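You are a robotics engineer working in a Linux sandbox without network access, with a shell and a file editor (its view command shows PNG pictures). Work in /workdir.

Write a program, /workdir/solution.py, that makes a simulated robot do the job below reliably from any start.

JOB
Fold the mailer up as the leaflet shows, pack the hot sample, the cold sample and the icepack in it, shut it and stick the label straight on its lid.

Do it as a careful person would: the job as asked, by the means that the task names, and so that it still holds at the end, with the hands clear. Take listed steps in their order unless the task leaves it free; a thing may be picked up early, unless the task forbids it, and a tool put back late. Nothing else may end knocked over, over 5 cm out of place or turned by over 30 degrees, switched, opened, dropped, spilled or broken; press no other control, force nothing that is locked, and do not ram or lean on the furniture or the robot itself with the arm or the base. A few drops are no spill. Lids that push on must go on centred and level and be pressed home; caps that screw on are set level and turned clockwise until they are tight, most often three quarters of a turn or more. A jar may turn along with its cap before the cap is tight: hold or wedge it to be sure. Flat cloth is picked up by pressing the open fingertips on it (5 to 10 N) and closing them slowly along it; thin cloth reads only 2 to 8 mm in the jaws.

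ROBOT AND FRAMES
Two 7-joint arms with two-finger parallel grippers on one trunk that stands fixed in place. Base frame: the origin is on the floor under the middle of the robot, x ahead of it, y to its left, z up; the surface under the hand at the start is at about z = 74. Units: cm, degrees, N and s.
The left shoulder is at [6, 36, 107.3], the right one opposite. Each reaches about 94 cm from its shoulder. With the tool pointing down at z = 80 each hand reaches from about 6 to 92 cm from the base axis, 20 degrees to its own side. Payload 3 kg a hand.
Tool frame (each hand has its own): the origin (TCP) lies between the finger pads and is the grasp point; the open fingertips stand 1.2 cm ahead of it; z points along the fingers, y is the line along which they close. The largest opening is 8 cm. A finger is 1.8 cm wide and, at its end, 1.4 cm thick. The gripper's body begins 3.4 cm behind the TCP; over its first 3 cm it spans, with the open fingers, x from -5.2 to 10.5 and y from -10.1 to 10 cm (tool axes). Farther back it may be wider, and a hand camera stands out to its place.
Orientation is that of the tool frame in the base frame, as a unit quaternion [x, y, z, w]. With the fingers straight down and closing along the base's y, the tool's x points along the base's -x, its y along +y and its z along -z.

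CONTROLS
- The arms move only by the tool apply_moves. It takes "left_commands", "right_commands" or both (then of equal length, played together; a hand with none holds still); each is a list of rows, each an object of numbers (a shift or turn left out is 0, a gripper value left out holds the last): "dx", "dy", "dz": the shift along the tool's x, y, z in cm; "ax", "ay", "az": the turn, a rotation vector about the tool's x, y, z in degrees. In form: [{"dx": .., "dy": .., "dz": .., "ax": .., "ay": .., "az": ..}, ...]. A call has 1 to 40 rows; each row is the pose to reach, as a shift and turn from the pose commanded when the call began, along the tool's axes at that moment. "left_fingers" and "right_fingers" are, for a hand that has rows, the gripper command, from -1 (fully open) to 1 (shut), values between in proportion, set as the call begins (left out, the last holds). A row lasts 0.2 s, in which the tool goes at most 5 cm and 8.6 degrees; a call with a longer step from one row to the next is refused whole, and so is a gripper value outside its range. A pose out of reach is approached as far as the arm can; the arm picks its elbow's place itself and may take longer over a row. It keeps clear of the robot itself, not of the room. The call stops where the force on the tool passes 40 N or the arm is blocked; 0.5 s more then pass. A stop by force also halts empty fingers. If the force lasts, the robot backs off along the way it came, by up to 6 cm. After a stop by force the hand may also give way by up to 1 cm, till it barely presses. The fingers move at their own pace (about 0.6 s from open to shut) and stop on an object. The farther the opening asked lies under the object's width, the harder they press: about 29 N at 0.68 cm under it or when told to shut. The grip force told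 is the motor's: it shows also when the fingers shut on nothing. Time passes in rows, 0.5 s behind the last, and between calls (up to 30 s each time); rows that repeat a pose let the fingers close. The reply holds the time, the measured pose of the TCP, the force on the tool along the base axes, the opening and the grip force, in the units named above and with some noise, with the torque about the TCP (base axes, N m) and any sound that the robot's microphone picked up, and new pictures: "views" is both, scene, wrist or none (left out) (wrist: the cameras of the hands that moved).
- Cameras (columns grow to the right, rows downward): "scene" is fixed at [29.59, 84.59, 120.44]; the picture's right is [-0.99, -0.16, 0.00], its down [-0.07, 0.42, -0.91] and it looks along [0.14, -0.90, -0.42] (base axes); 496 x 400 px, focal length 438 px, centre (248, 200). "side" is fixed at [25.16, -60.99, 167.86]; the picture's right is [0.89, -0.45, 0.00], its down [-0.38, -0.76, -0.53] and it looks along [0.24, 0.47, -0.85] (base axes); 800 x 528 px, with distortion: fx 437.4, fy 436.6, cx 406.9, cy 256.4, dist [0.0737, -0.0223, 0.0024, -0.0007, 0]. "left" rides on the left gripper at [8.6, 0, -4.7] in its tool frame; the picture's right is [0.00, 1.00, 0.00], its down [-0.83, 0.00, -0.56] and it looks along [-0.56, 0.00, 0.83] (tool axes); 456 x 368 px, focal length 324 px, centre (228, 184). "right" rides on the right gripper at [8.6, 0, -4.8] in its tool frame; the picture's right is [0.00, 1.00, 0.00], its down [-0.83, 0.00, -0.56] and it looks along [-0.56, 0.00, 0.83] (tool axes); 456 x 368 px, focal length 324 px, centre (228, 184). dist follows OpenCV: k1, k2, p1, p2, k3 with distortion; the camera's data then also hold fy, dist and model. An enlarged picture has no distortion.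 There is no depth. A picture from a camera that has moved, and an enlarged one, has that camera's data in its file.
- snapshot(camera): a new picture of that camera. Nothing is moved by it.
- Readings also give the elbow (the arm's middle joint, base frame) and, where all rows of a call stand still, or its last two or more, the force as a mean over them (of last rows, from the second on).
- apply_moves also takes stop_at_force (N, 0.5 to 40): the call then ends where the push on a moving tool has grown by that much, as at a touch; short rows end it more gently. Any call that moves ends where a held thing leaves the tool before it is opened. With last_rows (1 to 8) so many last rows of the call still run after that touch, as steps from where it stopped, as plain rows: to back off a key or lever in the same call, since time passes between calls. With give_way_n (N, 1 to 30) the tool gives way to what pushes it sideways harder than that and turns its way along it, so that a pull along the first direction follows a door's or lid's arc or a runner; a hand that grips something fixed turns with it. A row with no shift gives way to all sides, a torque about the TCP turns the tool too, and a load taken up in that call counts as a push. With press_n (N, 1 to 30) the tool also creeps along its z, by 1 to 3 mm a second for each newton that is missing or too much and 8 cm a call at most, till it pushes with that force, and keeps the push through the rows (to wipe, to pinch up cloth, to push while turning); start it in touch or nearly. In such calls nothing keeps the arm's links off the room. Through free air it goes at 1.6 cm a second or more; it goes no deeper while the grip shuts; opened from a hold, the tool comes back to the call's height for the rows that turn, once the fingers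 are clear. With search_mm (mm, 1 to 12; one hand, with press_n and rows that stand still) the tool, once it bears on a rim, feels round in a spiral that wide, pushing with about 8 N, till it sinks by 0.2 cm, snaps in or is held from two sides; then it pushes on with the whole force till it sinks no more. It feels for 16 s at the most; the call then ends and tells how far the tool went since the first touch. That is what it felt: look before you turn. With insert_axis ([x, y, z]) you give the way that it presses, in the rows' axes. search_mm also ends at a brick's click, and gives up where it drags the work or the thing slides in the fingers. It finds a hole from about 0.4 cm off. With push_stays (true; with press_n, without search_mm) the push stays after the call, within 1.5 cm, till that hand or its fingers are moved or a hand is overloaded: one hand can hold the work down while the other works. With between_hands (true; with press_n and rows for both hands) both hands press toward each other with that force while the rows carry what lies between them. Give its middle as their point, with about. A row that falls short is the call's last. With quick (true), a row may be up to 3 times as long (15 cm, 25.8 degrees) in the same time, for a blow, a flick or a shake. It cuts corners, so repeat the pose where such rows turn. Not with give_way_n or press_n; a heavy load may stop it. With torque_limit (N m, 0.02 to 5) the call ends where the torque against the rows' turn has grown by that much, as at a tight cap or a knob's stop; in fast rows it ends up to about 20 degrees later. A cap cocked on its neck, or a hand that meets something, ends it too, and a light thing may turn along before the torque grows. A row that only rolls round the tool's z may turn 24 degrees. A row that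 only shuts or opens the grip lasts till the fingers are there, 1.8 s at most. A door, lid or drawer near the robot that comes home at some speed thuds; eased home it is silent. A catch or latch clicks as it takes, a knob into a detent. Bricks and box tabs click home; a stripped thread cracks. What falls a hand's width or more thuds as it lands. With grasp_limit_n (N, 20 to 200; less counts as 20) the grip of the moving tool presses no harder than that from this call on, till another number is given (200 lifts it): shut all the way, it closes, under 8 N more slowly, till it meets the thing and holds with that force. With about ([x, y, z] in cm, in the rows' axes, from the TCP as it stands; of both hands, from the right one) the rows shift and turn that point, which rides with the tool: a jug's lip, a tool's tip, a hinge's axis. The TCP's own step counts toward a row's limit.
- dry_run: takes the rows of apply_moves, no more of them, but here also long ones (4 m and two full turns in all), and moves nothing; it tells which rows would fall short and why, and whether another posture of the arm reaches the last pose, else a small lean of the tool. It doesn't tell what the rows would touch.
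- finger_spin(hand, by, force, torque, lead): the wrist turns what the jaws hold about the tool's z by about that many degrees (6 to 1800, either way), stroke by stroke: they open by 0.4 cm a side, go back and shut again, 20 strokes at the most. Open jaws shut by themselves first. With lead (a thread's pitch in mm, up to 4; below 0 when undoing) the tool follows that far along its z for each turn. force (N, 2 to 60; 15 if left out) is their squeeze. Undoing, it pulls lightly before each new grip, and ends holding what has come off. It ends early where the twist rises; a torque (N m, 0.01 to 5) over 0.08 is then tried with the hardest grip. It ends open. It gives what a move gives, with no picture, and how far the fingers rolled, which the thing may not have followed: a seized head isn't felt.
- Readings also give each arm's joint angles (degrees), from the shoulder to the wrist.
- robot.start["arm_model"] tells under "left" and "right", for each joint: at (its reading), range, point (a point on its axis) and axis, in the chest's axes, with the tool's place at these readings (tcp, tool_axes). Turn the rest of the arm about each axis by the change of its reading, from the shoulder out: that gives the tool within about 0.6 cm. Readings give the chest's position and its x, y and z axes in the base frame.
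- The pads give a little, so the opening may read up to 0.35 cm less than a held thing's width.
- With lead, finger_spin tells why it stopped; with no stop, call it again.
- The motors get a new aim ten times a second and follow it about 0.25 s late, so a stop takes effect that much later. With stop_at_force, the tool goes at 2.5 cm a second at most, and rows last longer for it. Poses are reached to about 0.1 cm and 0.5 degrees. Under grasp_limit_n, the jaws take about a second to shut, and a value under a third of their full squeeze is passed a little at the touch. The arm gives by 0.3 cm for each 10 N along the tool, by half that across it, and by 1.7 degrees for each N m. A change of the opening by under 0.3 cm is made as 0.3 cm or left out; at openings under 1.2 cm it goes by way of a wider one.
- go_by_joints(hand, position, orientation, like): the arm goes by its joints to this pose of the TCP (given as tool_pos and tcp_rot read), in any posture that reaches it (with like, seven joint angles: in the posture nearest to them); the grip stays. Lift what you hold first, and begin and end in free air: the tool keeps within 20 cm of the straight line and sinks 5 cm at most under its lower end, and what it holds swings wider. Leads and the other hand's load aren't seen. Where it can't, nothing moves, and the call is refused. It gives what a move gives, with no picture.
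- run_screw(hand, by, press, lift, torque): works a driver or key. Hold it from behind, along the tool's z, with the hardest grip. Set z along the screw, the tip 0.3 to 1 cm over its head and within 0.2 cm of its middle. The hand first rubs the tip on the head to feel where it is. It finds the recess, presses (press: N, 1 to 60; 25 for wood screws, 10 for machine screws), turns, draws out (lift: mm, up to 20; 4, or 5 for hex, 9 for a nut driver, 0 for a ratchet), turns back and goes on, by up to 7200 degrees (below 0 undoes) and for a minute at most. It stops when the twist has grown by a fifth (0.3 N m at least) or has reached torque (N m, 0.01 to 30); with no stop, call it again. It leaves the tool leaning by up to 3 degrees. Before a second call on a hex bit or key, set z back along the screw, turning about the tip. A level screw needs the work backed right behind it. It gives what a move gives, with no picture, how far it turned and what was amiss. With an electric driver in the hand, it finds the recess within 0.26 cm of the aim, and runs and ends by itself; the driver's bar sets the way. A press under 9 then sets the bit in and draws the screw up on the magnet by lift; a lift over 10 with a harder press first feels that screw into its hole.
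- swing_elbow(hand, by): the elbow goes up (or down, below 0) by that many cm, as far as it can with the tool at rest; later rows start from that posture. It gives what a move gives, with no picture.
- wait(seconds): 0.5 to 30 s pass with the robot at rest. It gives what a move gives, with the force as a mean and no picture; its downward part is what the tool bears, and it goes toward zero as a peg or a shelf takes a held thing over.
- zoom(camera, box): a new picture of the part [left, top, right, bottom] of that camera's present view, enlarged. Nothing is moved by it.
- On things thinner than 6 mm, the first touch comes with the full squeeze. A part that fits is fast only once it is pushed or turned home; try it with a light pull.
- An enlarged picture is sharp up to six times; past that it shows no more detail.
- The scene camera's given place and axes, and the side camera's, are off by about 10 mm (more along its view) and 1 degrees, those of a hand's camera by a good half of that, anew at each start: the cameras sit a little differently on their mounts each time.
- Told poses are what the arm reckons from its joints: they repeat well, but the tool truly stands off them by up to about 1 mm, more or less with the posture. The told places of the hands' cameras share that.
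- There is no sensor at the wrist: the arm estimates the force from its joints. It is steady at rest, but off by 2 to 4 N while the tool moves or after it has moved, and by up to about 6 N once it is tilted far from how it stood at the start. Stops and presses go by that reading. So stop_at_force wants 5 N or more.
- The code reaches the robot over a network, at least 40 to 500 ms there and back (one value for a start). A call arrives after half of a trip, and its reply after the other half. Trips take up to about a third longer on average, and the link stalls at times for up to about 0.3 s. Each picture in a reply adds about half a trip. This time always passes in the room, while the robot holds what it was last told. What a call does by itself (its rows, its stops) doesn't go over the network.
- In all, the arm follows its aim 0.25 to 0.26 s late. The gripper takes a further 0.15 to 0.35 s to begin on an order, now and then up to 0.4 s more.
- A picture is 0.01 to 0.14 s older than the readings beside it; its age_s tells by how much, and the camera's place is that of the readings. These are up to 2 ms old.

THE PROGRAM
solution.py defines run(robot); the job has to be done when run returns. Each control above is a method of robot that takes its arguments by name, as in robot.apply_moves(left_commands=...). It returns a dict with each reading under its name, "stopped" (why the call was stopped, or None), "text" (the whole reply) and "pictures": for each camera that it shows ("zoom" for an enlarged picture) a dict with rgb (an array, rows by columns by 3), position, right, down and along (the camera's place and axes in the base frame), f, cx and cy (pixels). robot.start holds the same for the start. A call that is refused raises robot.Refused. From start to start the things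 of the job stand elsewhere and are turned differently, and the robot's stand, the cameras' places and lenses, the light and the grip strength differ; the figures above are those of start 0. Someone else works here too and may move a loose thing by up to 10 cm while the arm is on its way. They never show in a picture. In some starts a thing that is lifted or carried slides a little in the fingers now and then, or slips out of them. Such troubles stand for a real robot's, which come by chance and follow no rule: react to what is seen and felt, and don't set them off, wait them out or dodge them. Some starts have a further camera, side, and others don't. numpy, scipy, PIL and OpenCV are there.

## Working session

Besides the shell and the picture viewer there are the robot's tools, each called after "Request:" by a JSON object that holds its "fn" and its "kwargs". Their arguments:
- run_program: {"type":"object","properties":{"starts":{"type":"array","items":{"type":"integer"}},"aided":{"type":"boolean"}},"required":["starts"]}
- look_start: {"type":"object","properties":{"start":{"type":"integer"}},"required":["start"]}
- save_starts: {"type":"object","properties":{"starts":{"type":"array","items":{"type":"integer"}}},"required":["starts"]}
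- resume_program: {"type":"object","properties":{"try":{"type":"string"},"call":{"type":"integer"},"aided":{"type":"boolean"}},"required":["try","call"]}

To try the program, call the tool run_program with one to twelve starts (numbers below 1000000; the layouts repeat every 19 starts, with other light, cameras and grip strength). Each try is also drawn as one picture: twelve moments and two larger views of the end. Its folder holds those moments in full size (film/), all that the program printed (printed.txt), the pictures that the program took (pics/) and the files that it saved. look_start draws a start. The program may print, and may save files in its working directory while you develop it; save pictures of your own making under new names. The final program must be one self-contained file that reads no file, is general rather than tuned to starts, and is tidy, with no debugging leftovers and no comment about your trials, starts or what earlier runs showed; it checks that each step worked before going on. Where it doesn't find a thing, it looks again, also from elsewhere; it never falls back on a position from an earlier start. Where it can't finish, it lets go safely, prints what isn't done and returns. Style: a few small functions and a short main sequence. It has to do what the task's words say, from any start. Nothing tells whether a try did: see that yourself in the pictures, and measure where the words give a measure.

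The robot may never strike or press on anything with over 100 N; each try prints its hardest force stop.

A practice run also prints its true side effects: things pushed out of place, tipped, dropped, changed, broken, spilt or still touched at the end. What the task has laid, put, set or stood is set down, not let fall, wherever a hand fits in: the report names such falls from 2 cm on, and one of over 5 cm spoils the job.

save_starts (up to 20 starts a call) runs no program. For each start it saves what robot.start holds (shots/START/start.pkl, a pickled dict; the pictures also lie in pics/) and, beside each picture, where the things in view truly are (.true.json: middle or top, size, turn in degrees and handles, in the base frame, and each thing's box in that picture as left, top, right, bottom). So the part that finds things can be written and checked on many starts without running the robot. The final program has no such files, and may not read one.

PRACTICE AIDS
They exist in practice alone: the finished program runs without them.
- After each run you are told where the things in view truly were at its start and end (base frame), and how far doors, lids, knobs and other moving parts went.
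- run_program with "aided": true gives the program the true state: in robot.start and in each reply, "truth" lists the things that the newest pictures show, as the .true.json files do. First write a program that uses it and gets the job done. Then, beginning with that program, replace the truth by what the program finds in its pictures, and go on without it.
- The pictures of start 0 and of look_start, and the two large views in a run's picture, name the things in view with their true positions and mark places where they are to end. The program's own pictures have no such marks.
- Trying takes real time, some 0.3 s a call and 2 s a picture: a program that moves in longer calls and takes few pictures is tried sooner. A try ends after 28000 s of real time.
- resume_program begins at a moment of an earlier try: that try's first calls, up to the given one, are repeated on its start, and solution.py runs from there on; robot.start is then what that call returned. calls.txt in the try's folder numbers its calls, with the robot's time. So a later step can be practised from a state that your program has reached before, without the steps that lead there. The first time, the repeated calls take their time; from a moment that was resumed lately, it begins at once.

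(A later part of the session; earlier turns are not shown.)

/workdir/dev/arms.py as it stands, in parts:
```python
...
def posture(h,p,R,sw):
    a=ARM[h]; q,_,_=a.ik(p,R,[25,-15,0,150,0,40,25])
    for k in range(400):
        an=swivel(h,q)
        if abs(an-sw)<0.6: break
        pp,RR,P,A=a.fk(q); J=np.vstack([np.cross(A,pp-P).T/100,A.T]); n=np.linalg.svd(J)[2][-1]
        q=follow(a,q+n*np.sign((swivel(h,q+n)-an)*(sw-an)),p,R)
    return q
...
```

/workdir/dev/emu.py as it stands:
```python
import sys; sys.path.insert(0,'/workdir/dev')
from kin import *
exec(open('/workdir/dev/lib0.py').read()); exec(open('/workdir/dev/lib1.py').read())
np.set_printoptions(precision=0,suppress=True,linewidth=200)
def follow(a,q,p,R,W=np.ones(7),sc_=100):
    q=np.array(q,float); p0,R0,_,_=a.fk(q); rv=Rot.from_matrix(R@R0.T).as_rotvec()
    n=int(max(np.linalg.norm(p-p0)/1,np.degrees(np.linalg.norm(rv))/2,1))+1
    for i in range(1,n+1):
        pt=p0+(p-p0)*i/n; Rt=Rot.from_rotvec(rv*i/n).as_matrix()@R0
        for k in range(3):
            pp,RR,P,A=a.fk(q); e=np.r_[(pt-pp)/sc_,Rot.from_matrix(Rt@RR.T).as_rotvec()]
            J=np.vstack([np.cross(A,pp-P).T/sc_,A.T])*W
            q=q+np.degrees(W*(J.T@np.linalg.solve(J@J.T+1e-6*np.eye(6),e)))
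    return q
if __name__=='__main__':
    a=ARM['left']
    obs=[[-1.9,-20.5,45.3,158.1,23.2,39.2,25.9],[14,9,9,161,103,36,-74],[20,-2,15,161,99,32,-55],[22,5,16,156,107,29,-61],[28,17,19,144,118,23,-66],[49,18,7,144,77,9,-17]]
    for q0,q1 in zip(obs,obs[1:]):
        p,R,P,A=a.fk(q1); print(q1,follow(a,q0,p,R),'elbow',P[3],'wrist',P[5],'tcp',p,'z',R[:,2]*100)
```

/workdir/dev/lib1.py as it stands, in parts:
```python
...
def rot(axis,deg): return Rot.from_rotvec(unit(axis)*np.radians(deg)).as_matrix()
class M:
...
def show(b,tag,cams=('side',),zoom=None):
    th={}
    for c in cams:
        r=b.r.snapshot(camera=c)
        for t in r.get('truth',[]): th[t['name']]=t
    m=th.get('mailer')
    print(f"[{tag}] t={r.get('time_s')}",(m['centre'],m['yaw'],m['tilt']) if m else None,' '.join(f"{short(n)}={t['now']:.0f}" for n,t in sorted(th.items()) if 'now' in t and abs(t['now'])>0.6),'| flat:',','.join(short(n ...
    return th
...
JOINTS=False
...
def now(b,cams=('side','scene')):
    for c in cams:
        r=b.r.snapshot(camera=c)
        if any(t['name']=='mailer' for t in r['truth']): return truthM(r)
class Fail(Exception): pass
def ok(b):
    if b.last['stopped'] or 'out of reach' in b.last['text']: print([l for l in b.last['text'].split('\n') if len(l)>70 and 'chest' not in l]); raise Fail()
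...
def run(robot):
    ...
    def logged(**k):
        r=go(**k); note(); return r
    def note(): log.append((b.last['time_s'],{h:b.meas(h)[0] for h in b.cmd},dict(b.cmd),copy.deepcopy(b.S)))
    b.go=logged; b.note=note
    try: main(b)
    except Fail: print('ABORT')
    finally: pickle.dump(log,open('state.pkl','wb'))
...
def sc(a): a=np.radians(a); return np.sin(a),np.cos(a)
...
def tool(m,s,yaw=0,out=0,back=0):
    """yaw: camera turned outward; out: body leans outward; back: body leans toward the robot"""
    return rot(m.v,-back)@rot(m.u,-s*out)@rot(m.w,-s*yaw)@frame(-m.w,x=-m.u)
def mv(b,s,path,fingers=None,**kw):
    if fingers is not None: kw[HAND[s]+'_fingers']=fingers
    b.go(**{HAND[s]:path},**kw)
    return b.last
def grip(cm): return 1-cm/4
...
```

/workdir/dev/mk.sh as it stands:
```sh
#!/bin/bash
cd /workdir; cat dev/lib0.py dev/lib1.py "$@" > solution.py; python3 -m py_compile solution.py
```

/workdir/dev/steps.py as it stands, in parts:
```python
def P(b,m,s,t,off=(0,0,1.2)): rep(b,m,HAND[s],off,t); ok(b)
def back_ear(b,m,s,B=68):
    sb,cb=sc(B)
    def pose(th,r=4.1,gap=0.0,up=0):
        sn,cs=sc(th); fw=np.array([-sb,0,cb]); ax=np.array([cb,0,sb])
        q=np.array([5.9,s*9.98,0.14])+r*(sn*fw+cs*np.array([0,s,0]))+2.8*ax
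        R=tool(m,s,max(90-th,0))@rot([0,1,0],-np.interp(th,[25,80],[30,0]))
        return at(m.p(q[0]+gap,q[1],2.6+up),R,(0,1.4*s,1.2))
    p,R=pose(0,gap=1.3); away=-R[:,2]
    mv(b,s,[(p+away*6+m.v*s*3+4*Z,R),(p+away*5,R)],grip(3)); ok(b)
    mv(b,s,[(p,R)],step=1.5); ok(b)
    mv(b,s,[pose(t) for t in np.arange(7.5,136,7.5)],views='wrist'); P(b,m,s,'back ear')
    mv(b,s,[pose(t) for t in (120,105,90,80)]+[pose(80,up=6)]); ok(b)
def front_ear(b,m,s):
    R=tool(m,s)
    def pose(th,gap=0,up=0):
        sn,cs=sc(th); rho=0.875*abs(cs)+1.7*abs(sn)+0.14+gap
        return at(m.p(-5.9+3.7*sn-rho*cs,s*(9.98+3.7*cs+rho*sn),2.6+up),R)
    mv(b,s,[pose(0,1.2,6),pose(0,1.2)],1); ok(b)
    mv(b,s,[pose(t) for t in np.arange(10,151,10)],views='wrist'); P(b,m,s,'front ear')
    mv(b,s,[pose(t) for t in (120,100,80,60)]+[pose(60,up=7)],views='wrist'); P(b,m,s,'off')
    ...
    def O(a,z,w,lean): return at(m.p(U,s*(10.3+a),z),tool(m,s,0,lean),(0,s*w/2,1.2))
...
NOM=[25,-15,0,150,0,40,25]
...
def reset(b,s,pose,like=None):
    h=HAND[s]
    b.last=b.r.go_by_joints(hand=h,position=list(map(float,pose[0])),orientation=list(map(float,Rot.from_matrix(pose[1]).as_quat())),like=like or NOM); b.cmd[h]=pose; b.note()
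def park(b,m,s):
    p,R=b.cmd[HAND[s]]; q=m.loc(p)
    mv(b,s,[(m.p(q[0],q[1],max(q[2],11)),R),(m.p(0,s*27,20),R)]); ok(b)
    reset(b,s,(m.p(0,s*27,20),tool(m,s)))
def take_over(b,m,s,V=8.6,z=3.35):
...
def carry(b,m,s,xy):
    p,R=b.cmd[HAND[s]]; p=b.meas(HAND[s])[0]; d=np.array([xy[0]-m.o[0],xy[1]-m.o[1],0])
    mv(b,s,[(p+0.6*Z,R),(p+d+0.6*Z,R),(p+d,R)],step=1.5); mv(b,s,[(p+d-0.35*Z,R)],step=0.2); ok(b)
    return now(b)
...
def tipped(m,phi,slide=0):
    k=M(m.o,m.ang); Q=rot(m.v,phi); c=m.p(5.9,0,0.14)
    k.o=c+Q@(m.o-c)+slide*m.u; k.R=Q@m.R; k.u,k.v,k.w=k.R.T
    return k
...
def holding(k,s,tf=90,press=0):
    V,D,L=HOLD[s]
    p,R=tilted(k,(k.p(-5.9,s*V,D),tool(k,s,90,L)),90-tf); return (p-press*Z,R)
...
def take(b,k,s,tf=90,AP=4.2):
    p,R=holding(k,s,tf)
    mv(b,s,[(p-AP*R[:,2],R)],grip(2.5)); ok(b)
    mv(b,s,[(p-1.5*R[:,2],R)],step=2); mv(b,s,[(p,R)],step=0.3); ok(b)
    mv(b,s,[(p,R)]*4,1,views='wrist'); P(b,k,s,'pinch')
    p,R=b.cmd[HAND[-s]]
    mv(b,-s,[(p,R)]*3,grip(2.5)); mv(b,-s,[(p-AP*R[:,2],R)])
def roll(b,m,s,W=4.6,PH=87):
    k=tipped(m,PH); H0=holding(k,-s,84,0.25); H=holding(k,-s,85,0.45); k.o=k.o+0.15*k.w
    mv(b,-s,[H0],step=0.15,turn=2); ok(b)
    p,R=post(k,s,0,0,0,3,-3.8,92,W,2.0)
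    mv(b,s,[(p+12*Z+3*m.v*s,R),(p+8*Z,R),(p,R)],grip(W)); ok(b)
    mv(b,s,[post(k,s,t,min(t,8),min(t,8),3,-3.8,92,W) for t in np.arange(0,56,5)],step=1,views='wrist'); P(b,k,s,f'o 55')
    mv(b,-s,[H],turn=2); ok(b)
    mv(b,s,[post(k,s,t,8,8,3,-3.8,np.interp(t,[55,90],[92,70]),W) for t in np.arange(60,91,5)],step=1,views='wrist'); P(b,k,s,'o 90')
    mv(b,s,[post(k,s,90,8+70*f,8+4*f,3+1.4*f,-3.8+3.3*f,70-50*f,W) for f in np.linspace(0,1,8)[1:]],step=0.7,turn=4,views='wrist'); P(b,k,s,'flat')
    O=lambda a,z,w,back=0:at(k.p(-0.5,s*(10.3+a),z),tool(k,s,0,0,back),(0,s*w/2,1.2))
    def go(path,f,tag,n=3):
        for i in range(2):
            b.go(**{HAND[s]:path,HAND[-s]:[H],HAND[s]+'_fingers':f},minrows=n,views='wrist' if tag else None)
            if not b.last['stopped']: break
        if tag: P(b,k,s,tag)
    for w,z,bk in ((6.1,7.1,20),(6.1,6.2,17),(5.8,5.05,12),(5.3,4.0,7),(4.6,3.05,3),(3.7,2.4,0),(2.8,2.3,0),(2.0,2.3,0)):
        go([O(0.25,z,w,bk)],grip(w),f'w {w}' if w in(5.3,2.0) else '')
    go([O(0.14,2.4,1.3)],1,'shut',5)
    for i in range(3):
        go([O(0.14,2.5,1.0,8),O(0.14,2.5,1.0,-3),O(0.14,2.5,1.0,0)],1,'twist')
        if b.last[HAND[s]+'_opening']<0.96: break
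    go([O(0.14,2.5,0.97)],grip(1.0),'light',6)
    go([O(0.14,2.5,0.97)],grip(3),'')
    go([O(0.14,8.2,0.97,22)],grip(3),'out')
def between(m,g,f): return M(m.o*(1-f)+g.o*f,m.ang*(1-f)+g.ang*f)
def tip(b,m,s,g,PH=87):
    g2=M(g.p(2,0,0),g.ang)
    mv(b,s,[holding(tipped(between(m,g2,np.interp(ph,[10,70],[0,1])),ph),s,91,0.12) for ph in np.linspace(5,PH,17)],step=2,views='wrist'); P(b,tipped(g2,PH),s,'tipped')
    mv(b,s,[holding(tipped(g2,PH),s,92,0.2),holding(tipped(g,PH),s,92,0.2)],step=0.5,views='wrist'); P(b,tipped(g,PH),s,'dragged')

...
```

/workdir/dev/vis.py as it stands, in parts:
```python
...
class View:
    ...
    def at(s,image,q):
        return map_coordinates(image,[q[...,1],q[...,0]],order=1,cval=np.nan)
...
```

View /tmp/m.jpg

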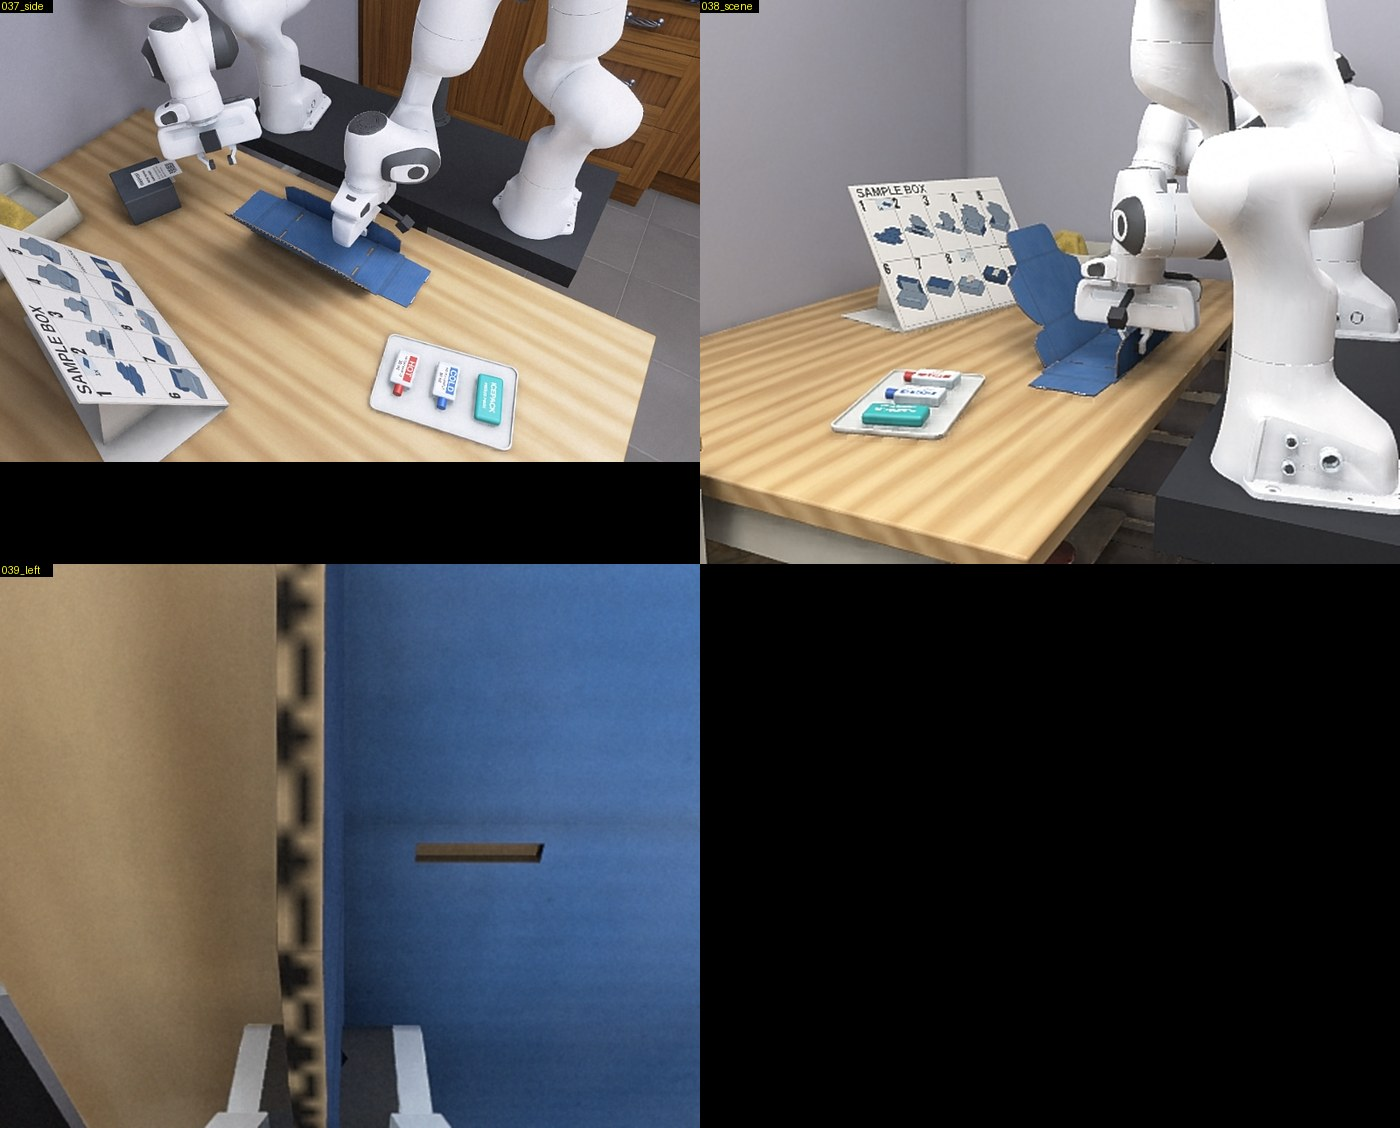

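```bash
cd /workdir; cat > /tmp/t.py <<'E'
import sys; sys.path.insert(0,'/workdir/dev')
from arms import *
def ear_path(m,s,B=63,lean=30,away=0,z=2.6):
    sb,cb=sc(B)
    def pose(th,r=4.1,gap=0.0,up=0):
        sn,cs=sc(th); fw=np.array([-sb,0,cb]); ax=np.array([cb,0,sb])
        q=np.array([5.9,s*9.98,0.14])+r*(sn*fw+cs*np.array([0,s,0]))+2.8*ax
        R=rot(m.v,np.interp(th,[25,80],[away,0]))@tool(m,s,max(90-th,0))@rot([0,1,0],-np.interp(th,[25,80],[lean,0]))
        return at(m.p(q[0]+gap,q[1],z+up),R,(0,1.4*s,1.2))
    p,R=pose(0,gap=1.3); a=-R[:,2]
    return [(p+a*6+m.v*s*3+4*Z,R),(p+a*5,R),(p,R)]+[pose(t) for t in np.arange(7.5,136,7.5)]
a=ARM['right']
for xy in ((38,0),(42,0),(42,-6),(46,0)):
  m=M(xy,0)
  for away in (0,15):
    path=ear_path(m,-1,away=away)
    for sw in (0,20,35,50):
        q=posture('right',m.p(0,-27,20),tool(m,-1),sw); Q=[]
        for p,R in path: q=follow(a,q,p,R); Q.append(q)
        Q=np.array(Q); el=np.array([a.fk(q)[2][3] for q in Q])
        print(xy,away,sw,'min',Q.min(0),'max',Q.max(0),'maxstep',abs(np.diff(Q[2:],axis=0)).max().round(),'elbow y',el[:,1].min().round())
E
python3 /tmp/t.py
```

```text
(38, 0) 0 0 min [  69.    5.  -56.  136.   55.    7. -145.] max [ 91.  34. -25. 151. 122.  44.   1.] maxstep 30.0 elbow y -31.0
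(38, 0) 0 20 min [ 102.  -44. -205.  139.  -41.  -27.  -59.] max [ 250.  -21. -103.  159.   34.   20.   16.] maxstep 18.0 elbow y -57.0
(38, 0) 0 35 min [  98.  -70. -126.  133. -121.   15.  -41.] max [ 141.  -60. -103.  152.  -64.   63.   91.] maxstep 21.0 elbow y -63.0
(38, 0) 0 50 min [  95.  -89. -118.  133. -122.   35.  -36.] max [ 136.  -75. -102.  150.  -74.   80.   90.] maxstep 15.0 elbow y -66.0
(38, 0) 15 0 min [  44.   10.  -40.  137.   51.   11. -125.] max [ 87.  33. -18. 146.  90.  52.   4.] maxstep 19.0 elbow y -31.0
(38, 0) 15 20 min [ 107.  -53. -184.  140.  -32.   -6.  -60.] max [ 225.  -20. -104.  155.    6.   39.   36.] maxstep 14.0 elbow y -58.0
(38, 0) 15 35 min [ 102.  -71. -126.  134.  -89.   16.  -44.] max [ 155.  -43. -101.  145.  -50.   50.   86.] maxstep 18.0 elbow y -64.0
(38, 0) 15 50 min [ 100.  -84. -116.  133. -101.   39.  -37.] max [141. -70. -99. 146. -60.  65.  91.] maxstep 14.0 elbow y -65.0
(42, 0) 0 0 min [  39.    8.  -37.  131.   46.   -2. -142.] max [ 79.  34.   2. 145. 116.  37.   5.] maxstep 36.0 elbow y -31.0
(42, 0) 0 20 min [ 107.  -50. -195.  134.  -47.  -22.  -57.] max [ 235.  -23. -106.  153.   20.   24.   23.] maxstep 11.0 elbow y -58.0
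(42, 0) 0 35 min [ 102.  -69. -124.  127. -115.   18.  -42.] max [ 144.  -63. -103.  145.  -63.   60.   86.] maxstep 18.0 elbow y -63.0
(42, 0) 0 50 min [  99.  -85. -117.  127. -117.   36.  -38.] max [ 139.  -78. -101.  144.  -73.   77.   86.] maxstep 14.0 elbow y -65.0
(42, 0) 15 0 min [  27.   14.  -36.  131.   45.   11. -119.] max [ 78.  34.  -6. 142.  80.  53.   5.] maxstep 18.0 elbow y -31.0
(42, 0) 15 20 min [ 111.  -58. -172.  134.  -37.   -0.  -58.] max [ 206.  -23. -106.  147.  -12.   43.   45.] maxstep 13.0 elbow y -58.0
(42, 0) 15 35 min [ 107.  -75. -123.  129.  -85.   22.  -45.] max [ 155.  -47. -101.  140.  -50.   54.   81.] maxstep 16.0 elbow y -63.0
(42, 0) 15 50 min [ 105.  -86. -114.  127.  -97.   41.  -39.] max [143. -69. -99. 140. -60.  64.  86.] maxstep 14.0 elbow y -64.0
(42, -6) 0 0 min [  33.    7.  -36.  138.   46.    1. -146.] max [ 73.  30.  -2. 146. 115.  40.  -2.] maxstep 37.0 elbow y -33.0
(42, -6) 0 20 min [  97.  -49. -196.  140.  -43.  -20.  -68.] max [ 231.  -21. -104.  157.   23.   28.   14.] maxstep 14.0 elbow y -59.0
(42, -6) 0 35 min [  92.  -69. -124.  134. -113.   18.  -52.] max [ 134.  -62. -102.  146.  -60.   58.   82.] maxstep 18.0 elbow y -65.0
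(42, -6) 0 50 min [  90.  -85. -118.  134. -116.   36.  -46.] max [ 128.  -78. -100.  148.  -70.   76.   82.] maxstep 13.0 elbow y -67.0
(42, -6) 15 0 min [  21.   13.  -34.  133.   44.   10. -123.] max [ 72.  30.  -6. 146.  78.  55.  -1.] maxstep 18.0 elbow y -33.0
(42, -6) 15 20 min [ 104.  -55. -175.  136.  -33.   -1.  -67.] max [ 205.  -20. -106.  152.   -7.   46.   36.] maxstep 14.0 elbow y -59.0
(42, -6) 15 35 min [  99.  -73. -123.  134.  -84.   22.  -52.] max [ 146.  -43. -101.  144.  -47.   58.   77.] maxstep 15.0 elbow y -65.0
(42, -6) 15 50 min [  97.  -85. -114.  132.  -96.   42.  -46.] max [133. -68. -98. 144. -57.  66.  82.] maxstep 14.0 elbow y -66.0
(46, 0) 0 0 min [  21.   12.  -36.  125.   44.   -2. -139.] max [ 74.  37.  11. 138. 107.  37.   4.] maxstep 35.0 elbow y -32.0
(46, 0) 0 20 min [ 110.  -58. -179.  128.  -58.  -17.  -54.] max [ 213.  -26. -107.  145.   -2.   30.   35.] maxstep 15.0 elbow y -59.0
(46, 0) 0 35 min [ 106.  -73. -122.  121. -109.   21.  -44.] max [ 147.  -63. -104.  137.  -63.   59.   81.] maxstep 17.0 elbow y -63.0
(46, 0) 0 50 min [ 104.  -84. -116.  121. -113.   35.  -40.] max [ 141.  -78. -101.  137.  -71.   73.   82.] maxstep 14.0 elbow y -64.0
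(46, 0) 15 0 min [  15.   18.  -33.  124.   40.   13. -114.] max [ 70.  36.   2. 137.  69.  54.   7.] maxstep 17.0 elbow y -32.0
(46, 0) 15 20 min [ 115.  -65. -156.  126.  -46.    8.  -55.] max [ 187.  -29. -107.  139.  -30.   49.   55.] maxstep 12.0 elbow y -58.0
(46, 0) 15 35 min [ 111.  -79. -123.  122.  -81.   28.  -46.] max [ 155.  -51. -101.  134.  -50.   58.   77.] maxstep 14.0 elbow y -62.0
(46, 0) 15 50 min [ 110.  -88. -113.  121.  -92.   42.  -41.] max [145. -68. -98. 134. -58.  65.  81.] maxstep 13.0 elbow y -63.0
```

```bash
cd /workdir; python3 - <<'E'
s=open('/tmp/t.py').read()
s=s[:s.index('for xy in')]+'''
for xy in ((38,0),(42,0),(42,-6),(33,0)):
  m=M(xy,0)
  for away,lean in ((0,25),(12,25)):
    path=ear_path(m,-1,away=away,lean=lean,z=3.2)
    for sw in (0,-15,-30):
        q=posture('right',m.p(6,-24,18),tool(m,-1,90),sw); Q=[]; q0=q
        for p,R in path: q=follow(a,q,p,R); Q.append(q)
        Q=np.array(Q); el=np.array([a.fk(q)[2][3] for q in Q])
        print(xy,away,sw,q0,'min',Q.min(0),'max',Q.max(0),'maxstep',abs(np.diff(Q[2:],axis=0)).max().round(),'elbow y',el[:,1].max().round(),'end',Q[-1])
'''
open('/tmp/t.py','w').write(s)
E
python3 /tmp/t.py; grep -h "ear\|off" runs/064_start16/printed.txt | cut -c1-300; grep -n "ears\|back_ear" dev/e3[6-9].py dev/e5[0-2].py | head
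```

```text
(38, 0) 0 0 [ 21. -10.  -3. 156.  -1.  34. -72.] min [   5.    1.  -10.  107.   55.  -44. -141.] max [ 37.  50.  44. 153. 131.  29. -99.] maxstep 23.0 elbow y -24.0 end [   9.   50.   43.  107.  131.  -44. -100.]
(38, 0) 0 -15 [-36. -17.  57. 155.  24.  37. -90.] min [ -32.    1.   46.  110.   48.  -55. -119.] max [ -3.  61.  65. 153. 111.  29. -86.] maxstep 10.0 elbow y -30.0 end [ -3.  61.  60. 110. 111. -55. -87.]
(38, 0) 0 -30 [ -52.  -30.   75.  153.   44.   45. -104.] min [ -61.    2.   39.  107.   29.  -45. -117.] max [  8.  51.  80. 155. 129.  28. -81.] maxstep 32.0 elbow y -26.0 end [  8.  51.  45. 107. 129. -45. -98.]
(38, 0) 12 0 [ 21. -10.  -3. 156.  -1.  34. -72.] min [  23.    5.  -33.  138.   40.    7. -117.] max [ 79.  28.   3. 148.  78.  44.  11.] maxstep 19.0 elbow y -16.0 end [ 79.  28. -33. 138.  40.  23.  11.]
(38, 0) 12 -15 [-36. -17.  57. 155.  24.  37. -90.] min [ -39.    8.  -22.  139.   23.   -1. -101.] max [ 67.  29.  53. 152.  41.  40.  19.] maxstep 17.0 elbow y -19.0 end [ 67.  25. -22. 139.  28.  20.  19.]
(38, 0) 12 -30 [ -52.  -30.   75.  153.   44.   45. -104.] min [-107.  -42.  113.  135.   55.   25. -126.] max [-77. -14. 132. 145.  91.  53.  -5.] maxstep 14.0 elbow y -10.0 end [-77. -42. 125. 135.  66.  37.  -5.]
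(42, 0) 0 0 [ 24.  -4.  -8. 149.  -1.  35. -73.] min [  25.    6.  -37.  132.   43.   -2. -134.] max [ 78.  33.   9. 146. 105.  32.   6.] maxstep 29.0 elbow y -15.0 end [ 78.  33. -36. 132.  43.  28.   6.]
(42, 0) 0 -15 [-59. -15.  77. 148.  24.  38. -92.] min [-60.  19. -31. 133.  10. -15. -95.] max [ 73.  34.  73. 151.  48.  26.  10.] maxstep 23.0 elbow y -16.0 end [ 72.  30. -31. 133.  38.  26.  10.]
(42, 0) 0 -30 [ -66.  -30.   85.  146.   43.   46. -105.] min [-105.  -44.  112.  129.   63.   19. -137.] max [-84. -16. 137. 144. 107.  46.  -5.] maxstep 18.0 elbow y -10.0 end [-84. -44. 126. 129.  63.  39.  -5.]
(42, 0) 12 0 [ 24.  -4.  -8. 149.  -1.  35. -73.] min [  21.   10.  -33.  132.   39.   10. -114.] max [ 75.  31.   1. 143.  69.  46.   9.] maxstep 17.0 elbow y -16.0 end [ 75.  31. -33. 132.  40.  26.   9.]
(42, 0) 12 -15 [-59. -15.  77. 148.  24.  38. -92.] min [-57.  21. -11. 134.  -5.   2. -80.] max [ 49.  39.  68. 148.  14.  37.  27.] maxstep 14.0 elbow y -21.0 end [ 49.  26. -11. 134.  13.  21.  27.]
(42, 0) 12 -30 [ -66.  -30.   85.  146.   43.   46. -105.] min [-110.  -48.  116.  129.   59.   31. -124.] max [-80. -24. 131. 140.  88.  60.  -7.] maxstep 13.0 elbow y -9.0 end [-81. -48. 123. 129.  67.  42.  -7.]
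(42, -6) 0 0 [ 13.  -6.  -5. 151.  -1.  35. -81.] min [  16.    4.  -34.  138.   42.   -1. -138.] max [ 71.  28.  12. 148. 103.  35.   1.] maxstep 33.0 elbow y -18.0 end [ 71.  28. -34. 138.  42.  23.   1.]
(42, -6) 0 -15 [-59. -15.  70. 150.  24.  38. -99.] min [ -60.   10.  -31.  139.   21.  -15. -114.] max [ 68.  34.  67. 153.  59.  29.   3.] maxstep 27.0 elbow y -18.0 end [ 68.  27. -31. 139.  39.  22.   3.]
(42, -6) 0 -30 [ -70.  -30.   82.  148.   44.   46. -113.] min [-112.  -40.  109.  136.   61.   19. -142.] max [-88. -14. 136. 146. 106.  47. -12.] maxstep 18.0 elbow y -12.0 end [-88. -40. 127. 136.  63.  35. -12.]
(42, -6) 12 0 [ 13.  -6.  -5. 151.  -1.  35. -81.] min [  12.    9.  -31.  136.   37.    9. -118.] max [ 68.  27.   3. 148.  68.  49.   3.] maxstep 17.0 elbow y -19.0 end [ 68.  27. -31. 139.  38.  22.   3.]
(42, -6) 12 -15 [-59. -15.  70. 150.  24.  38. -99.] min [-61.  19. -12. 140.   1.   2. -92.] max [ 46.  35.  65. 152.  17.  41.  19.] maxstep 15.0 elbow y -23.0 end [ 46.  23. -12. 141.  16.  18.  19.]
(42, -6) 12 -30 [ -70.  -30.   82.  148.   44.   46. -113.] min [-116.  -44.  114.  134.   56.   29. -129.] max [-84. -23. 130. 144.  86.  61. -14.] maxstep 13.0 elbow y -10.0 end [-84. -44. 123. 135.  68.  39. -14.]
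(33, 0) 0 0 [ 21. -18.  -1. 164.  -1.  34. -70.] min [  17.   -7.  -21.  115.   56.  -35. -146.] max [  55.   41.   33.  161.  143.   25. -102.] maxstep 15.0 elbow y -22.0 end [  20.   41.   32.  115.  143.  -35. -102.]
(33, 0) 0 -15 [-15. -22.  40. 163.  24.  37. -87.] min [  -4.   -7.   -2.  112.   62.  -31. -168.] max [  45.   37.   35.  160.  183.   30. -123.] maxstep 19.0 elbow y -18.0 end [  45.   37.   -2.  112.  183.  -31. -139.]
(33, 0) 0 -30 [ -35.  -33.   62.  161.   44.   45. -101.] min [ -39.  -10.   56.  121.   58.  -67. -133.] max [-10.  74.  73. 160.  95.  34. -70.] maxstep 18.0 elbow y -30.0 end [-10.  74.  72. 121.  95. -67. -72.]
(33, 0) 12 0 [ 21. -18.  -1. 164.  -1.  34. -70.] min [  32.   -1.  -34.  145.   43.    4. -122.] max [ 85.  24.   0. 154.  92.  41.  13.] maxstep 23.0 elbow y -17.0 end [ 85.  24. -34. 145.  43.  20.  13.]
(33, 0) 12 -15 [-15. -22.  40. 163.  24.  37. -87.] min [ -13.   -2.  -28.  146.   36.   -4. -112.] max [ 78.  22.  45. 155.  83.  41.  17.] maxstep 23.0 elbow y -18.0 end [ 78.  22. -28. 146.  36.  18.  17.]
(33, 0) 12 -30 [ -35.  -33.   62.  161.   44.   45. -101.] min [ -44.   -3.  -26.  146.   30.   -7. -110.] max [ 77.  28.  61. 158.  57.  43.  19.] maxstep 23.0 elbow y -19.0 end [ 77.  22. -26. 146.  35.  17.  19.]
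back ear tip [4.4  5.68 2.61] F [-1.4  1.9  2.2] Fo [-1.8  1.1  7.4] 2.96 (array([ 0.1, -0. ,  0.1]), -88.0, 0) B=63.9 F=89.3 Lbe=149.9  [155, -72, -112, 112, -80, 64, 84]
front ear tip [-2.56  7.66  2.64] F [ 1.7  1.3 -0.7] Fo [-1.6 -0.1  6.7] 0.0 (array([ 0.1, -0.1,  0.1]), -88.0, 0) B=64.4 F=89.1 Lbe=76.4 Lfe=152.3  [150, -68, -111, 125, -83, 61, 92]
off tip [-3.76 13.64  9.59] F [0.  0.5 1. ] Fo [-1.8 -0.9  7.4] 0.0 (array([ 0.1, -0. ,  0.1]), -87.0, 0) F=89.2 Lbe=76.4 Lfe=78.0  [135, -61, -100, 136, -76, 63, 88]
dev/e37.py:5:    back_ear(b,m,-1); front_ear(b,m,-1)
dev/e37.py:18:    back_ear(b,m,1); front_ear(b,m,1)
dev/e39.py:5:    back_ear(b,m,1); front_ear(b,m,1); park(b,m,1); m=now(b)
```

```bash
cd /workdir; python3 - <<'E'
s=open('dev/steps.py').read()
i=s.index('def back_ear'); j=s.index('def front_ear')
s=s[:i]+'''def back_ear(b,m,s,B=64):
    sb,cb=sc(B)
    def pose(th,r=4.1,gap=0.0,up=0):
        sn,cs=sc(th); fw=np.array([-sb,0,cb]); ax=np.array([cb,0,sb]); f=np.interp(th,[25,80],[1,0])
        q=np.array([5.9,s*9.98,0.14])+r*(sn*fw+cs*np.array([0,s,0]))+2.8*ax
        R=rot(m.v,15*f)@tool(m,s,max(90-th,0))@rot([0,1,0],-27*f)
        return at(m.p(q[0]+gap,q[1],2.6+0.5*f+up),R,(0,1.4*s,1.2))
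    p,R=pose(0,gap=1.3); away=-R[:,2]
    reset(b,s,(m.p(7,s*24,18),tool(m,s,90)),[24,-4,-8,149,0,35,-73])
    mv(b,s,[(p+away*5+m.v*s*3+3*Z,R),(p+away*4,R)],grip(3)); ok(b)
    mv(b,s,[(p,R)]+[pose(t) for t in np.arange(7.5,136,7.5)],step=1.5,views='wrist'); P(b,m,s,'back ear')
    mv(b,s,[pose(t) for t in (120,105,90,80)]+[pose(80,up=6)]); ok(b)
'''+s[j:]
s=s.replace('''    mv(b,s,[pose(0,1.2,6),pose(0,1.2)],1); ok(b)
    mv(b,s,[pose(t) for t in np.arange(10,151,10)],views='wrist')''','''    mv(b,s,[pose(0,1.2,6),pose(0,1.2)]+[pose(t) for t in np.arange(10,151,10)],1,views='wrist')''')
s=s.replace('''    mv(b,s,[(m.p(q[0],q[1],max(q[2],11)),R),(m.p(0,s*27,20),R)]); ok(b)
    reset(b,s,(m.p(0,s*27,20),tool(m,s)))''','''    mv(b,s,[(m.p(q[0],q[1],max(q[2],11)),R),(m.p(3,s*25,18),R)]); ok(b)''')
open('dev/steps.py','w').write(s)
E
cat > dev/e60.py <<'E'
HIDE=set(); JOINTS=True
def main(b):
    m=now(b)
    back_ear(b,m,-1); front_ear(b,m,-1); park(b,m,-1)
    m=carry(b,m,1,(42,0)); print(m.o,m.ang)
    reset(b,-1,(m.p(-2,-20,18),tool(m,-1,90)),[24,-4,-8,149,0,35,-73])
    take(b,m,-1); park(b,m,1)
    mv(b,-1,[holding(m,-1,90,0.35)],step=0.2); m=now(b); print(m.o,m.ang)
    back_ear(b,m,1); front_ear(b,m,1); park(b,m,1)
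    b.S['m']=(m.o[:2],m.ang); b.note(); show(b,'ears',('side','scene'))
E
dev/mk.sh dev/vis.py dev/steps.py dev/e60.py
```

```text
(no output)
```

Request:
{"fn": "resume_program", "kwargs": {"try": "074_start16", "call": 25, "aided": true}}

```text
start 16: the program ran to its end; ended at 70 s after 3 calls; force stops 0; side effects: sample box front is still touched; picture: runs/076_start16/film.png
truly, at the start (base frame, cm): mailer middle [38.5, -7.3, 74.1], turned -88.0 degrees; hot sample middle [56.5, 29.9, 75.2], turned 12.0 degrees; mailer inside top [38.9, -7.3, 74.3], turned -88.0 degrees; cold sample middle [54.6, 37.1, 75.2], turned 15.0 degrees; icepack middle [52.7, 44.4, 75.2], turned 18.0 degrees; label middle [46.2, -41.2, 81.5], turned -115.0 degrees; sample box leaflet middle [80.9, -15.8, 87.3], turned -105.0 degrees; sample tray middle [54.6, 37.1, 74.4], turned 15.0 degrees; mailer tuck flap middle [65.0, -6.6, 74.1], turned to -0.0 degrees (shut 90.0, open 0.0); mailer right lid wing middle [56.8, -18.4, 74.1], turned to 0.0 degrees (shut 90.0, open 0.0); mailer lid middle [56.4, -6.8, 74.1], turned to -0.0 degrees (shut 90.0, open 0.0); mailer right back ear middle [47.8, -19.7, 74.1], turned to 0.0 degrees (shut 90.0, open 0.0); mailer left inner wall middle [38.0, 13.1, 74.1], turned to 0.0 degrees (shut 90.0, open 0.0); mailer back wall middle [47.6, -7.1, 74.1], turned to -0.0 degrees (shut 90.0, open 0.0); mailer left wall top middle [38.1, 9.7, 74.1], turned to 0.0 degrees (shut 90.0, open 0.0); mailer left back ear middle [47.1, 5.5, 74.1], turned to 0.0 degrees (shut 90.0, open 0.0)
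truly, at the end (base frame, cm): mailer middle [38.1, 0.3, 74.2], turned -90.0 degrees; hot sample middle [56.5, 29.9, 75.2], turned 12.0 degrees; mailer inside top [38.5, 0.3, 74.4], turned -90.0 degrees; cold sample middle [54.6, 37.1, 75.2], turned 15.0 degrees; icepack middle [52.7, 44.4, 75.2], turned 18.0 degrees; label middle [46.2, -41.2, 81.5], turned -115.0 degrees; mailer left front ear middle [32.2, 12.9, 77.3], turned to 0.0 degrees (shut 90.0, open 0.0); mailer front wall middle [32.2, 0.3, 77.4], turned to 88.5 degrees (shut 90.0, open 0.0); mailer left outer wall middle [38.1, 13.8, 74.2], turned to 0.4 degrees (shut 90.0, open 0.0); mailer left wall top middle [38.2, 17.3, 74.3], turned to 0.0 degrees (shut 90.0, open 0.0); mailer left back ear middle [45.5, 12.9, 76.8], turned to 0.1 degrees (shut 90.0, open 0.0); mailer back wall middle [45.6, 0.3, 76.9], turned to 61.4 degrees (shut 90.0, open 0.0); mailer right lid wing middle [49.9, -11.3, 84.7], turned to 0.4 degrees (shut 90.0, open 0.0); mailer left inner wall middle [38.2, 20.7, 74.3], turned to 0.0 degrees (shut 90.0, open 0.0); mailer right inner wall middle [38.0, -20.1, 74.3], turned to -0.0 degrees (shut 90.0, open 0.0); mailer right back ear middle [45.4, -12.3, 76.8], turned to 0.4 degrees (shut 90.0, open 0.0)
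truly, parts that move: mailer tuck flap turns from 90 (shut) to 0 (open) degrees: -0 at the start, -0 to -0 on the way, -0 at the end; mailer right lid wing turns from 90 (shut) to 0 (open) degrees: 0 at the start, 0 to 0.4 on the way, 0.4 at the end; mailer lid turns from 90 (shut) to 0 (open) degrees: -0 at the start, -0 to -0 on the way, -0 at the end; mailer right back ear turns from 90 (shut) to 0 (open) degrees: 0 at the start, 0 to 0.4 on the way, 0.4 at the end; mailer left inner wall turns from 90 (shut) to 0 (open) degrees: 0 at the start, 0 to 0 on the way, 0 at the end; mailer back wall turns from 90 (shut) to 0 (open) degrees: -0 at the start, -0 to 61.4 on the way, 61.4 at the end; mailer left wall top turns from 90 (shut) to 0 (open) degrees: 0 at the start, 0 to 0 on the way, 0 at the end; mailer left back ear turns from 90 (shut) to 0 (open) degrees: 0 at the start, 0 to 0.1 on the way, 0.1 at the end
resumed /workdir/runs/074_start16/state.pkl
STOPPED stopped in row 2 (right hand): the arm was blocked; the commanded pose is now the measured one
['stopped in row 2 (right hand): the arm was blocked; the commanded pose is now the measured one']
ABORT
```

```bash
cd /workdir; tail -4 runs/076_start16/calls.txt; python3 - <<'E'
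s=open('dev/steps.py').read()
s=s.replace("like=like or NOM); b.cmd[h]=pose; b.note()","like=like or NOM); b.cmd[h]=pose; b.note(); print('reset',np.round(b.last[h+'_joint angles']).astype(int).tolist(),b.last[h+'_elbow']); ok(b)")
open('dev/steps.py','w').write(s)
s=open('dev/e60.py').read()
s=s.replace("    m=now(b)\n","    m=now(b)\n    b.last=b.r.swing_elbow(hand='right',by=15); print(b.last['text'])\n",1)
open('dev/e60.py','w').write(s)
E
dev/mk.sh dev/vis.py dev/steps.py dev/e60.py
```

```text
25 67.2 s apply_moves
26 67.3 s snapshot
27 68.5 s go_by_joints
28 70.4 s apply_moves
```

Request:
{"fn": "resume_program", "kwargs": {"try": "074_start16", "call": 25, "aided": true}}

```text
start 16: the program ran to its end; ended at 134 s after 31 calls; force stops 0; side effects: sample box front is still touched; picture: runs/077_start16/film.png
truly, at the start (base frame, cm): mailer middle [38.5, -7.3, 74.1], turned -88.0 degrees; hot sample middle [56.5, 29.9, 75.2], turned 12.0 degrees; mailer inside top [38.9, -7.3, 74.3], turned -88.0 degrees; cold sample middle [54.6, 37.1, 75.2], turned 15.0 degrees; icepack middle [52.7, 44.4, 75.2], turned 18.0 degrees; label middle [46.2, -41.2, 81.5], turned -115.0 degrees; sample box leaflet middle [80.9, -15.8, 87.3], turned -105.0 degrees; sample tray middle [54.6, 37.1, 74.4], turned 15.0 degrees; mailer tuck flap middle [65.0, -6.6, 74.1], turned to -0.0 degrees (shut 90.0, open 0.0); mailer right lid wing middle [56.8, -18.4, 74.1], turned to 0.0 degrees (shut 90.0, open 0.0); mailer lid middle [56.4, -6.8, 74.1], turned to -0.0 degrees (shut 90.0, open 0.0); mailer right back ear middle [47.8, -19.7, 74.1], turned to 0.0 degrees (shut 90.0, open 0.0); mailer left inner wall middle [38.0, 13.1, 74.1], turned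 to 0.0 degrees (shut 90.0, open 0.0); mailer back wall middle [47.6, -7.1, 74.1], turned to -0.0 degrees (shut 90.0, open 0.0); mailer left wall top middle [38.1, 9.7, 74.1], turned to 0.0 degrees (shut 90.0, open 0.0); mailer left back ear middle [47.1, 5.5, 74.1], turned to 0.0 degrees (shut 90.0, open 0.0)
truly, at the end (base frame, cm): mailer middle [42.3, -0.2, 74.1], turned -91.0 degrees; hot sample middle [56.5, 29.9, 75.2], turned 12.0 degrees; mailer inside top [42.7, -0.2, 74.3], turned -91.0 degrees; cold sample middle [54.6, 37.1, 75.2], turned 15.0 degrees; icepack middle [52.7, 44.4, 75.2], turned 18.0 degrees; label middle [46.2, -41.2, 81.5], turned -115.0 degrees; mailer right front ear middle [38.8, -10.8, 77.2], turned to 76.9 degrees (shut 90.0, open 0.0); mailer front wall middle [36.3, -0.1, 77.3], turned to 89.1 degrees (shut 90.0, open 0.0); mailer right outer wall middle [42.1, -13.7, 74.2], turned to 0.0 degrees (shut 90.0, open 0.0); mailer right back ear middle [47.4, -10.9, 78.0], turned to 75.8 degrees (shut 90.0, open 0.0); mailer right wall top middle [42.1, -17.2, 74.2], turned to -0.0 degrees (shut 90.0, open 0.0); mailer back wall middle [49.8, -0.3, 76.9], turned to 60.4 degrees (shut 90.0, open 0.0); mailer right inner wall middle [42.1, -20.6, 74.2], turned to -0.0 degrees (shut 90.0, open 0.0); mailer left front ear middle [39.0, 10.3, 77.2], turned to 78.8 degrees (shut 90.0, open 0.0); mailer left lid wing middle [54.3, 11.2, 84.7], turned to -0.3 degrees (shut 90.0, open 0.0); mailer left inner wall middle [42.5, 20.2, 74.2], turned to -0.0 degrees (shut 90.0, open 0.0)
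truly, parts that move: mailer tuck flap turns from 90 (shut) to 0 (open) degrees: -0 at the start, -0 to -0 on the way, -0 at the end; mailer right lid wing turns from 90 (shut) to 0 (open) degrees: 0 at the start, 0 to 0.4 on the way, 0.1 at the end; mailer lid turns from 90 (shut) to 0 (open) degrees: -0 at the start, -0.2 to -0 on the way, -0.2 at the end; mailer right back ear turns from 90 (shut) to 0 (open) degrees: 0 at the start, 0 to 148.9 on the way, 75.8 at the end; mailer left inner wall turns from 90 (shut) to 0 (open) degrees: 0 at the start, 0 to 0 on the way, -0 at the end; mailer back wall turns from 90 (shut) to 0 (open) degrees: -0 at the start, -0 to 63.9 on the way, 60.4 at the end; mailer left wall top turns from 90 (shut) to 0 (open) degrees: 0 at the start, 0 to 0 on the way, 0 at the end; mailer left back ear turns from 90 (shut) to 0 (open) degrees: 0 at the start, 0 to 150.2 on the way, 76.9 at the end
resumed /workdir/runs/074_start16/state.pkl
time_s: 69.1
left_tool_pos: [32.14, 7.0, 77.8]
left_tcp_rot: [0.709, 0.705, 0.0, 0.001]
left_wrist_force: [2.1, 0.9, 2.8]
left_wrist_torque: [0.0, 0.11, -0.02]
left_opening: 0.28
left_gripper_force: 31.8
left_joint angles: [38.6, 16.4, 6.4, 155.6, -12.7, 8.2, -33.1]
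left_elbow: [18.47, 24.8, 135.29]
right_tool_pos: [41.82, -23.36, 90.17]
right_tcp_rot: [-0.396, 0.907, 0.103, 0.103]
right_wrist_force: [-0.9, 0.4, -0.4]
right_wrist_torque: [0.05, -0.13, 0.04]
right_opening: 3.0
right_gripper_force: 0.1
right_joint angles: [81.9, -35.2, -81.5, 162.5, -51.0, 25.0, 0.1]
right_elbow: [11.69, -54.2, 133.79]
the right forearm leant on something, up to 15 N
chest position: [-0.0, 0.01, 107.31]
chest axes: [[1.0, 0.0, 0.0], [0.0, 1.0, -0.0001], [0.0, 0.0001, 1.0]]
stops so far: 1
reset [24, -8, -6, 154, -2, 35, -71] [9.72, -35.4, 139.69]
back ear tip [ 4.46 -5.66  2.57] F [-0.5 -1.2  0.1] Fo [0.7 1.8 0.8] 3.0 (array([0.1, 0.1, 0.2]), -89.0, 0) B=62.1 F=88.9 Rbe=148.9  [50, 24, -8, 140, 12, 17, 32]
front ear tip [-2.54 -7.65  2.58] F [ 0.6 -0.1  0. ] Fo [0.7 1.  2.1] 0.0 (array([0. , 0. , 0.2]), -90.0, 0) B=63.3 F=89.1 Rbe=75.8 Rfe=151.0  [52, 18, -6, 152, 11, 11, 36]
off tip [ -3.65 -13.5    9.6 ] F [-1.5 -0.5 -0.9] Fo [0.  0.3 2.4] 0.0 (array([0. , 0. , 0.2]), -90.0, 0) F=89.0 Rbe=75.8 Rfe=77.0  [51, -2, -13, 163, -1, 19, 39]
[42.  -0.1 74. ] 0.0
reset [31, -14, -6, 160, -3, 34, -63] [6.8, -36.6, 139.89]
pinch tip [-5.86 -5.97  4.02] F [-3.1  0.6  1. ] Fo [0.3 0.2 8.2] 0.28 (array([0.1, 0. , 0.1]), -90.0, 0) B=63.6 F=89.7 Rbe=75.8 Rfe=77.0  [54, 17, -8, 147, 105, 23, -146]
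[42.1 -0.1 74. ] 0.0
reset [15, -2, 0, 147, 0, 36, -75] [12.7, 34.09, 139.19]
back ear tip [4.49 5.73 2.64] F [-0.2  1.3  1.1] Fo [-3.3  0.7 10.3] 2.96 (array([0.1, 0. , 0.1]), -90.0, 0) B=60.6 F=89.5 Lbe=150.2 Rbe=75.8 Rfe=76.9  [47, 27, -9, 134, 11, 20, 29]
front ear tip [-2.55  7.64  2.57] F [0.8 2.7 1.1] Fo [-2.8  0.3  8.6] 0.0 (array([ 0.3, -0.2,  0.2]), -91.0, 0) B=60.4 F=88.9 Lbe=76.9 Lfe=154.5 Rbe=75.8 Rfe=76.9  [47, 20, -5, 147, 9, 13, 34]
off tip [-3.76 13.66  9.52] F [-0.2  0.4 -0.2] Fo [-2.7 -0.9  9.4] 0.0 (array([ 0.2, -0.1,  0.1]), -91.0, 0) F=89.1 Lbe=76.9 Lfe=78.8 Rbe=75.8 Rfe=76.9  [45, 2, -10, 157, 2, 20, 34]
[ears] t=None ([42.3, -0.2, 74.1], -91.0, 0) B=60 F=89 Lfe=79 Rbe=76 Rfe=77 | flat: Liw,Lwing,Riw,Row,Rwt
```

```bash
cd /workdir; python3 - <<'E'
s=open('dev/lib1.py').read()
s=s.replace("        r=go(**k); note(); return r","""        r=go(**k); note()
        odd=[l for l in r['text'].split('\\n') if l and not l.startswith(('time_s','left_','right_','chest','stops so','stopped in','left joints','right joints')) and 'png' not in l]
        if odd: print('  TEXT',r['time_s'],odd)
        return r""")
open('dev/lib1.py','w').write(s)
s=open('dev/steps.py').read()
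i=s.index("    go([O(0.14,2.5,0.97)],grip(1.0),'light',6)"); j=s.index("def between")
s=s[:i]+'''    go([O(0.14,2.5,0.97)],grip(1.0),'light',5)
    for z in (2.15,1.9,1.65):
        go([O(0.14,z,0.97)],grip(1.0),f'palm {z}',2)
    go([O(0.14,2.5,0.97)],grip(3),'')
    go([O(0.14,8.2,0.97,22)],grip(3),'out')
'''+s[j:]
open('dev/steps.py','w').write(s)
E
cat > dev/e61.py <<'E'
HIDE={'Rbe','Rfe','Lbe','Lfe'}; JOINTS=False
def main(b):
    m=M((42.1,-0.1),0); g=M((37.5-5.9,0),0); b.S['g']=(g.o[:2],0); k=tipped(g,87)
    reset(b,1,(m.p(-3,25,22),tool(m,1)))
    tip(b,m,-1,g)
    roll(b,g,1)
    show(b,'rolled',('side','scene'))
E
dev/mk.sh dev/vis.py dev/steps.py dev/e61.py; tail -3 runs/077_start16/calls.txt
```

```text
54 133.4 s apply_moves
55 133.6 s snapshot
56 133.8 s snapshot
```

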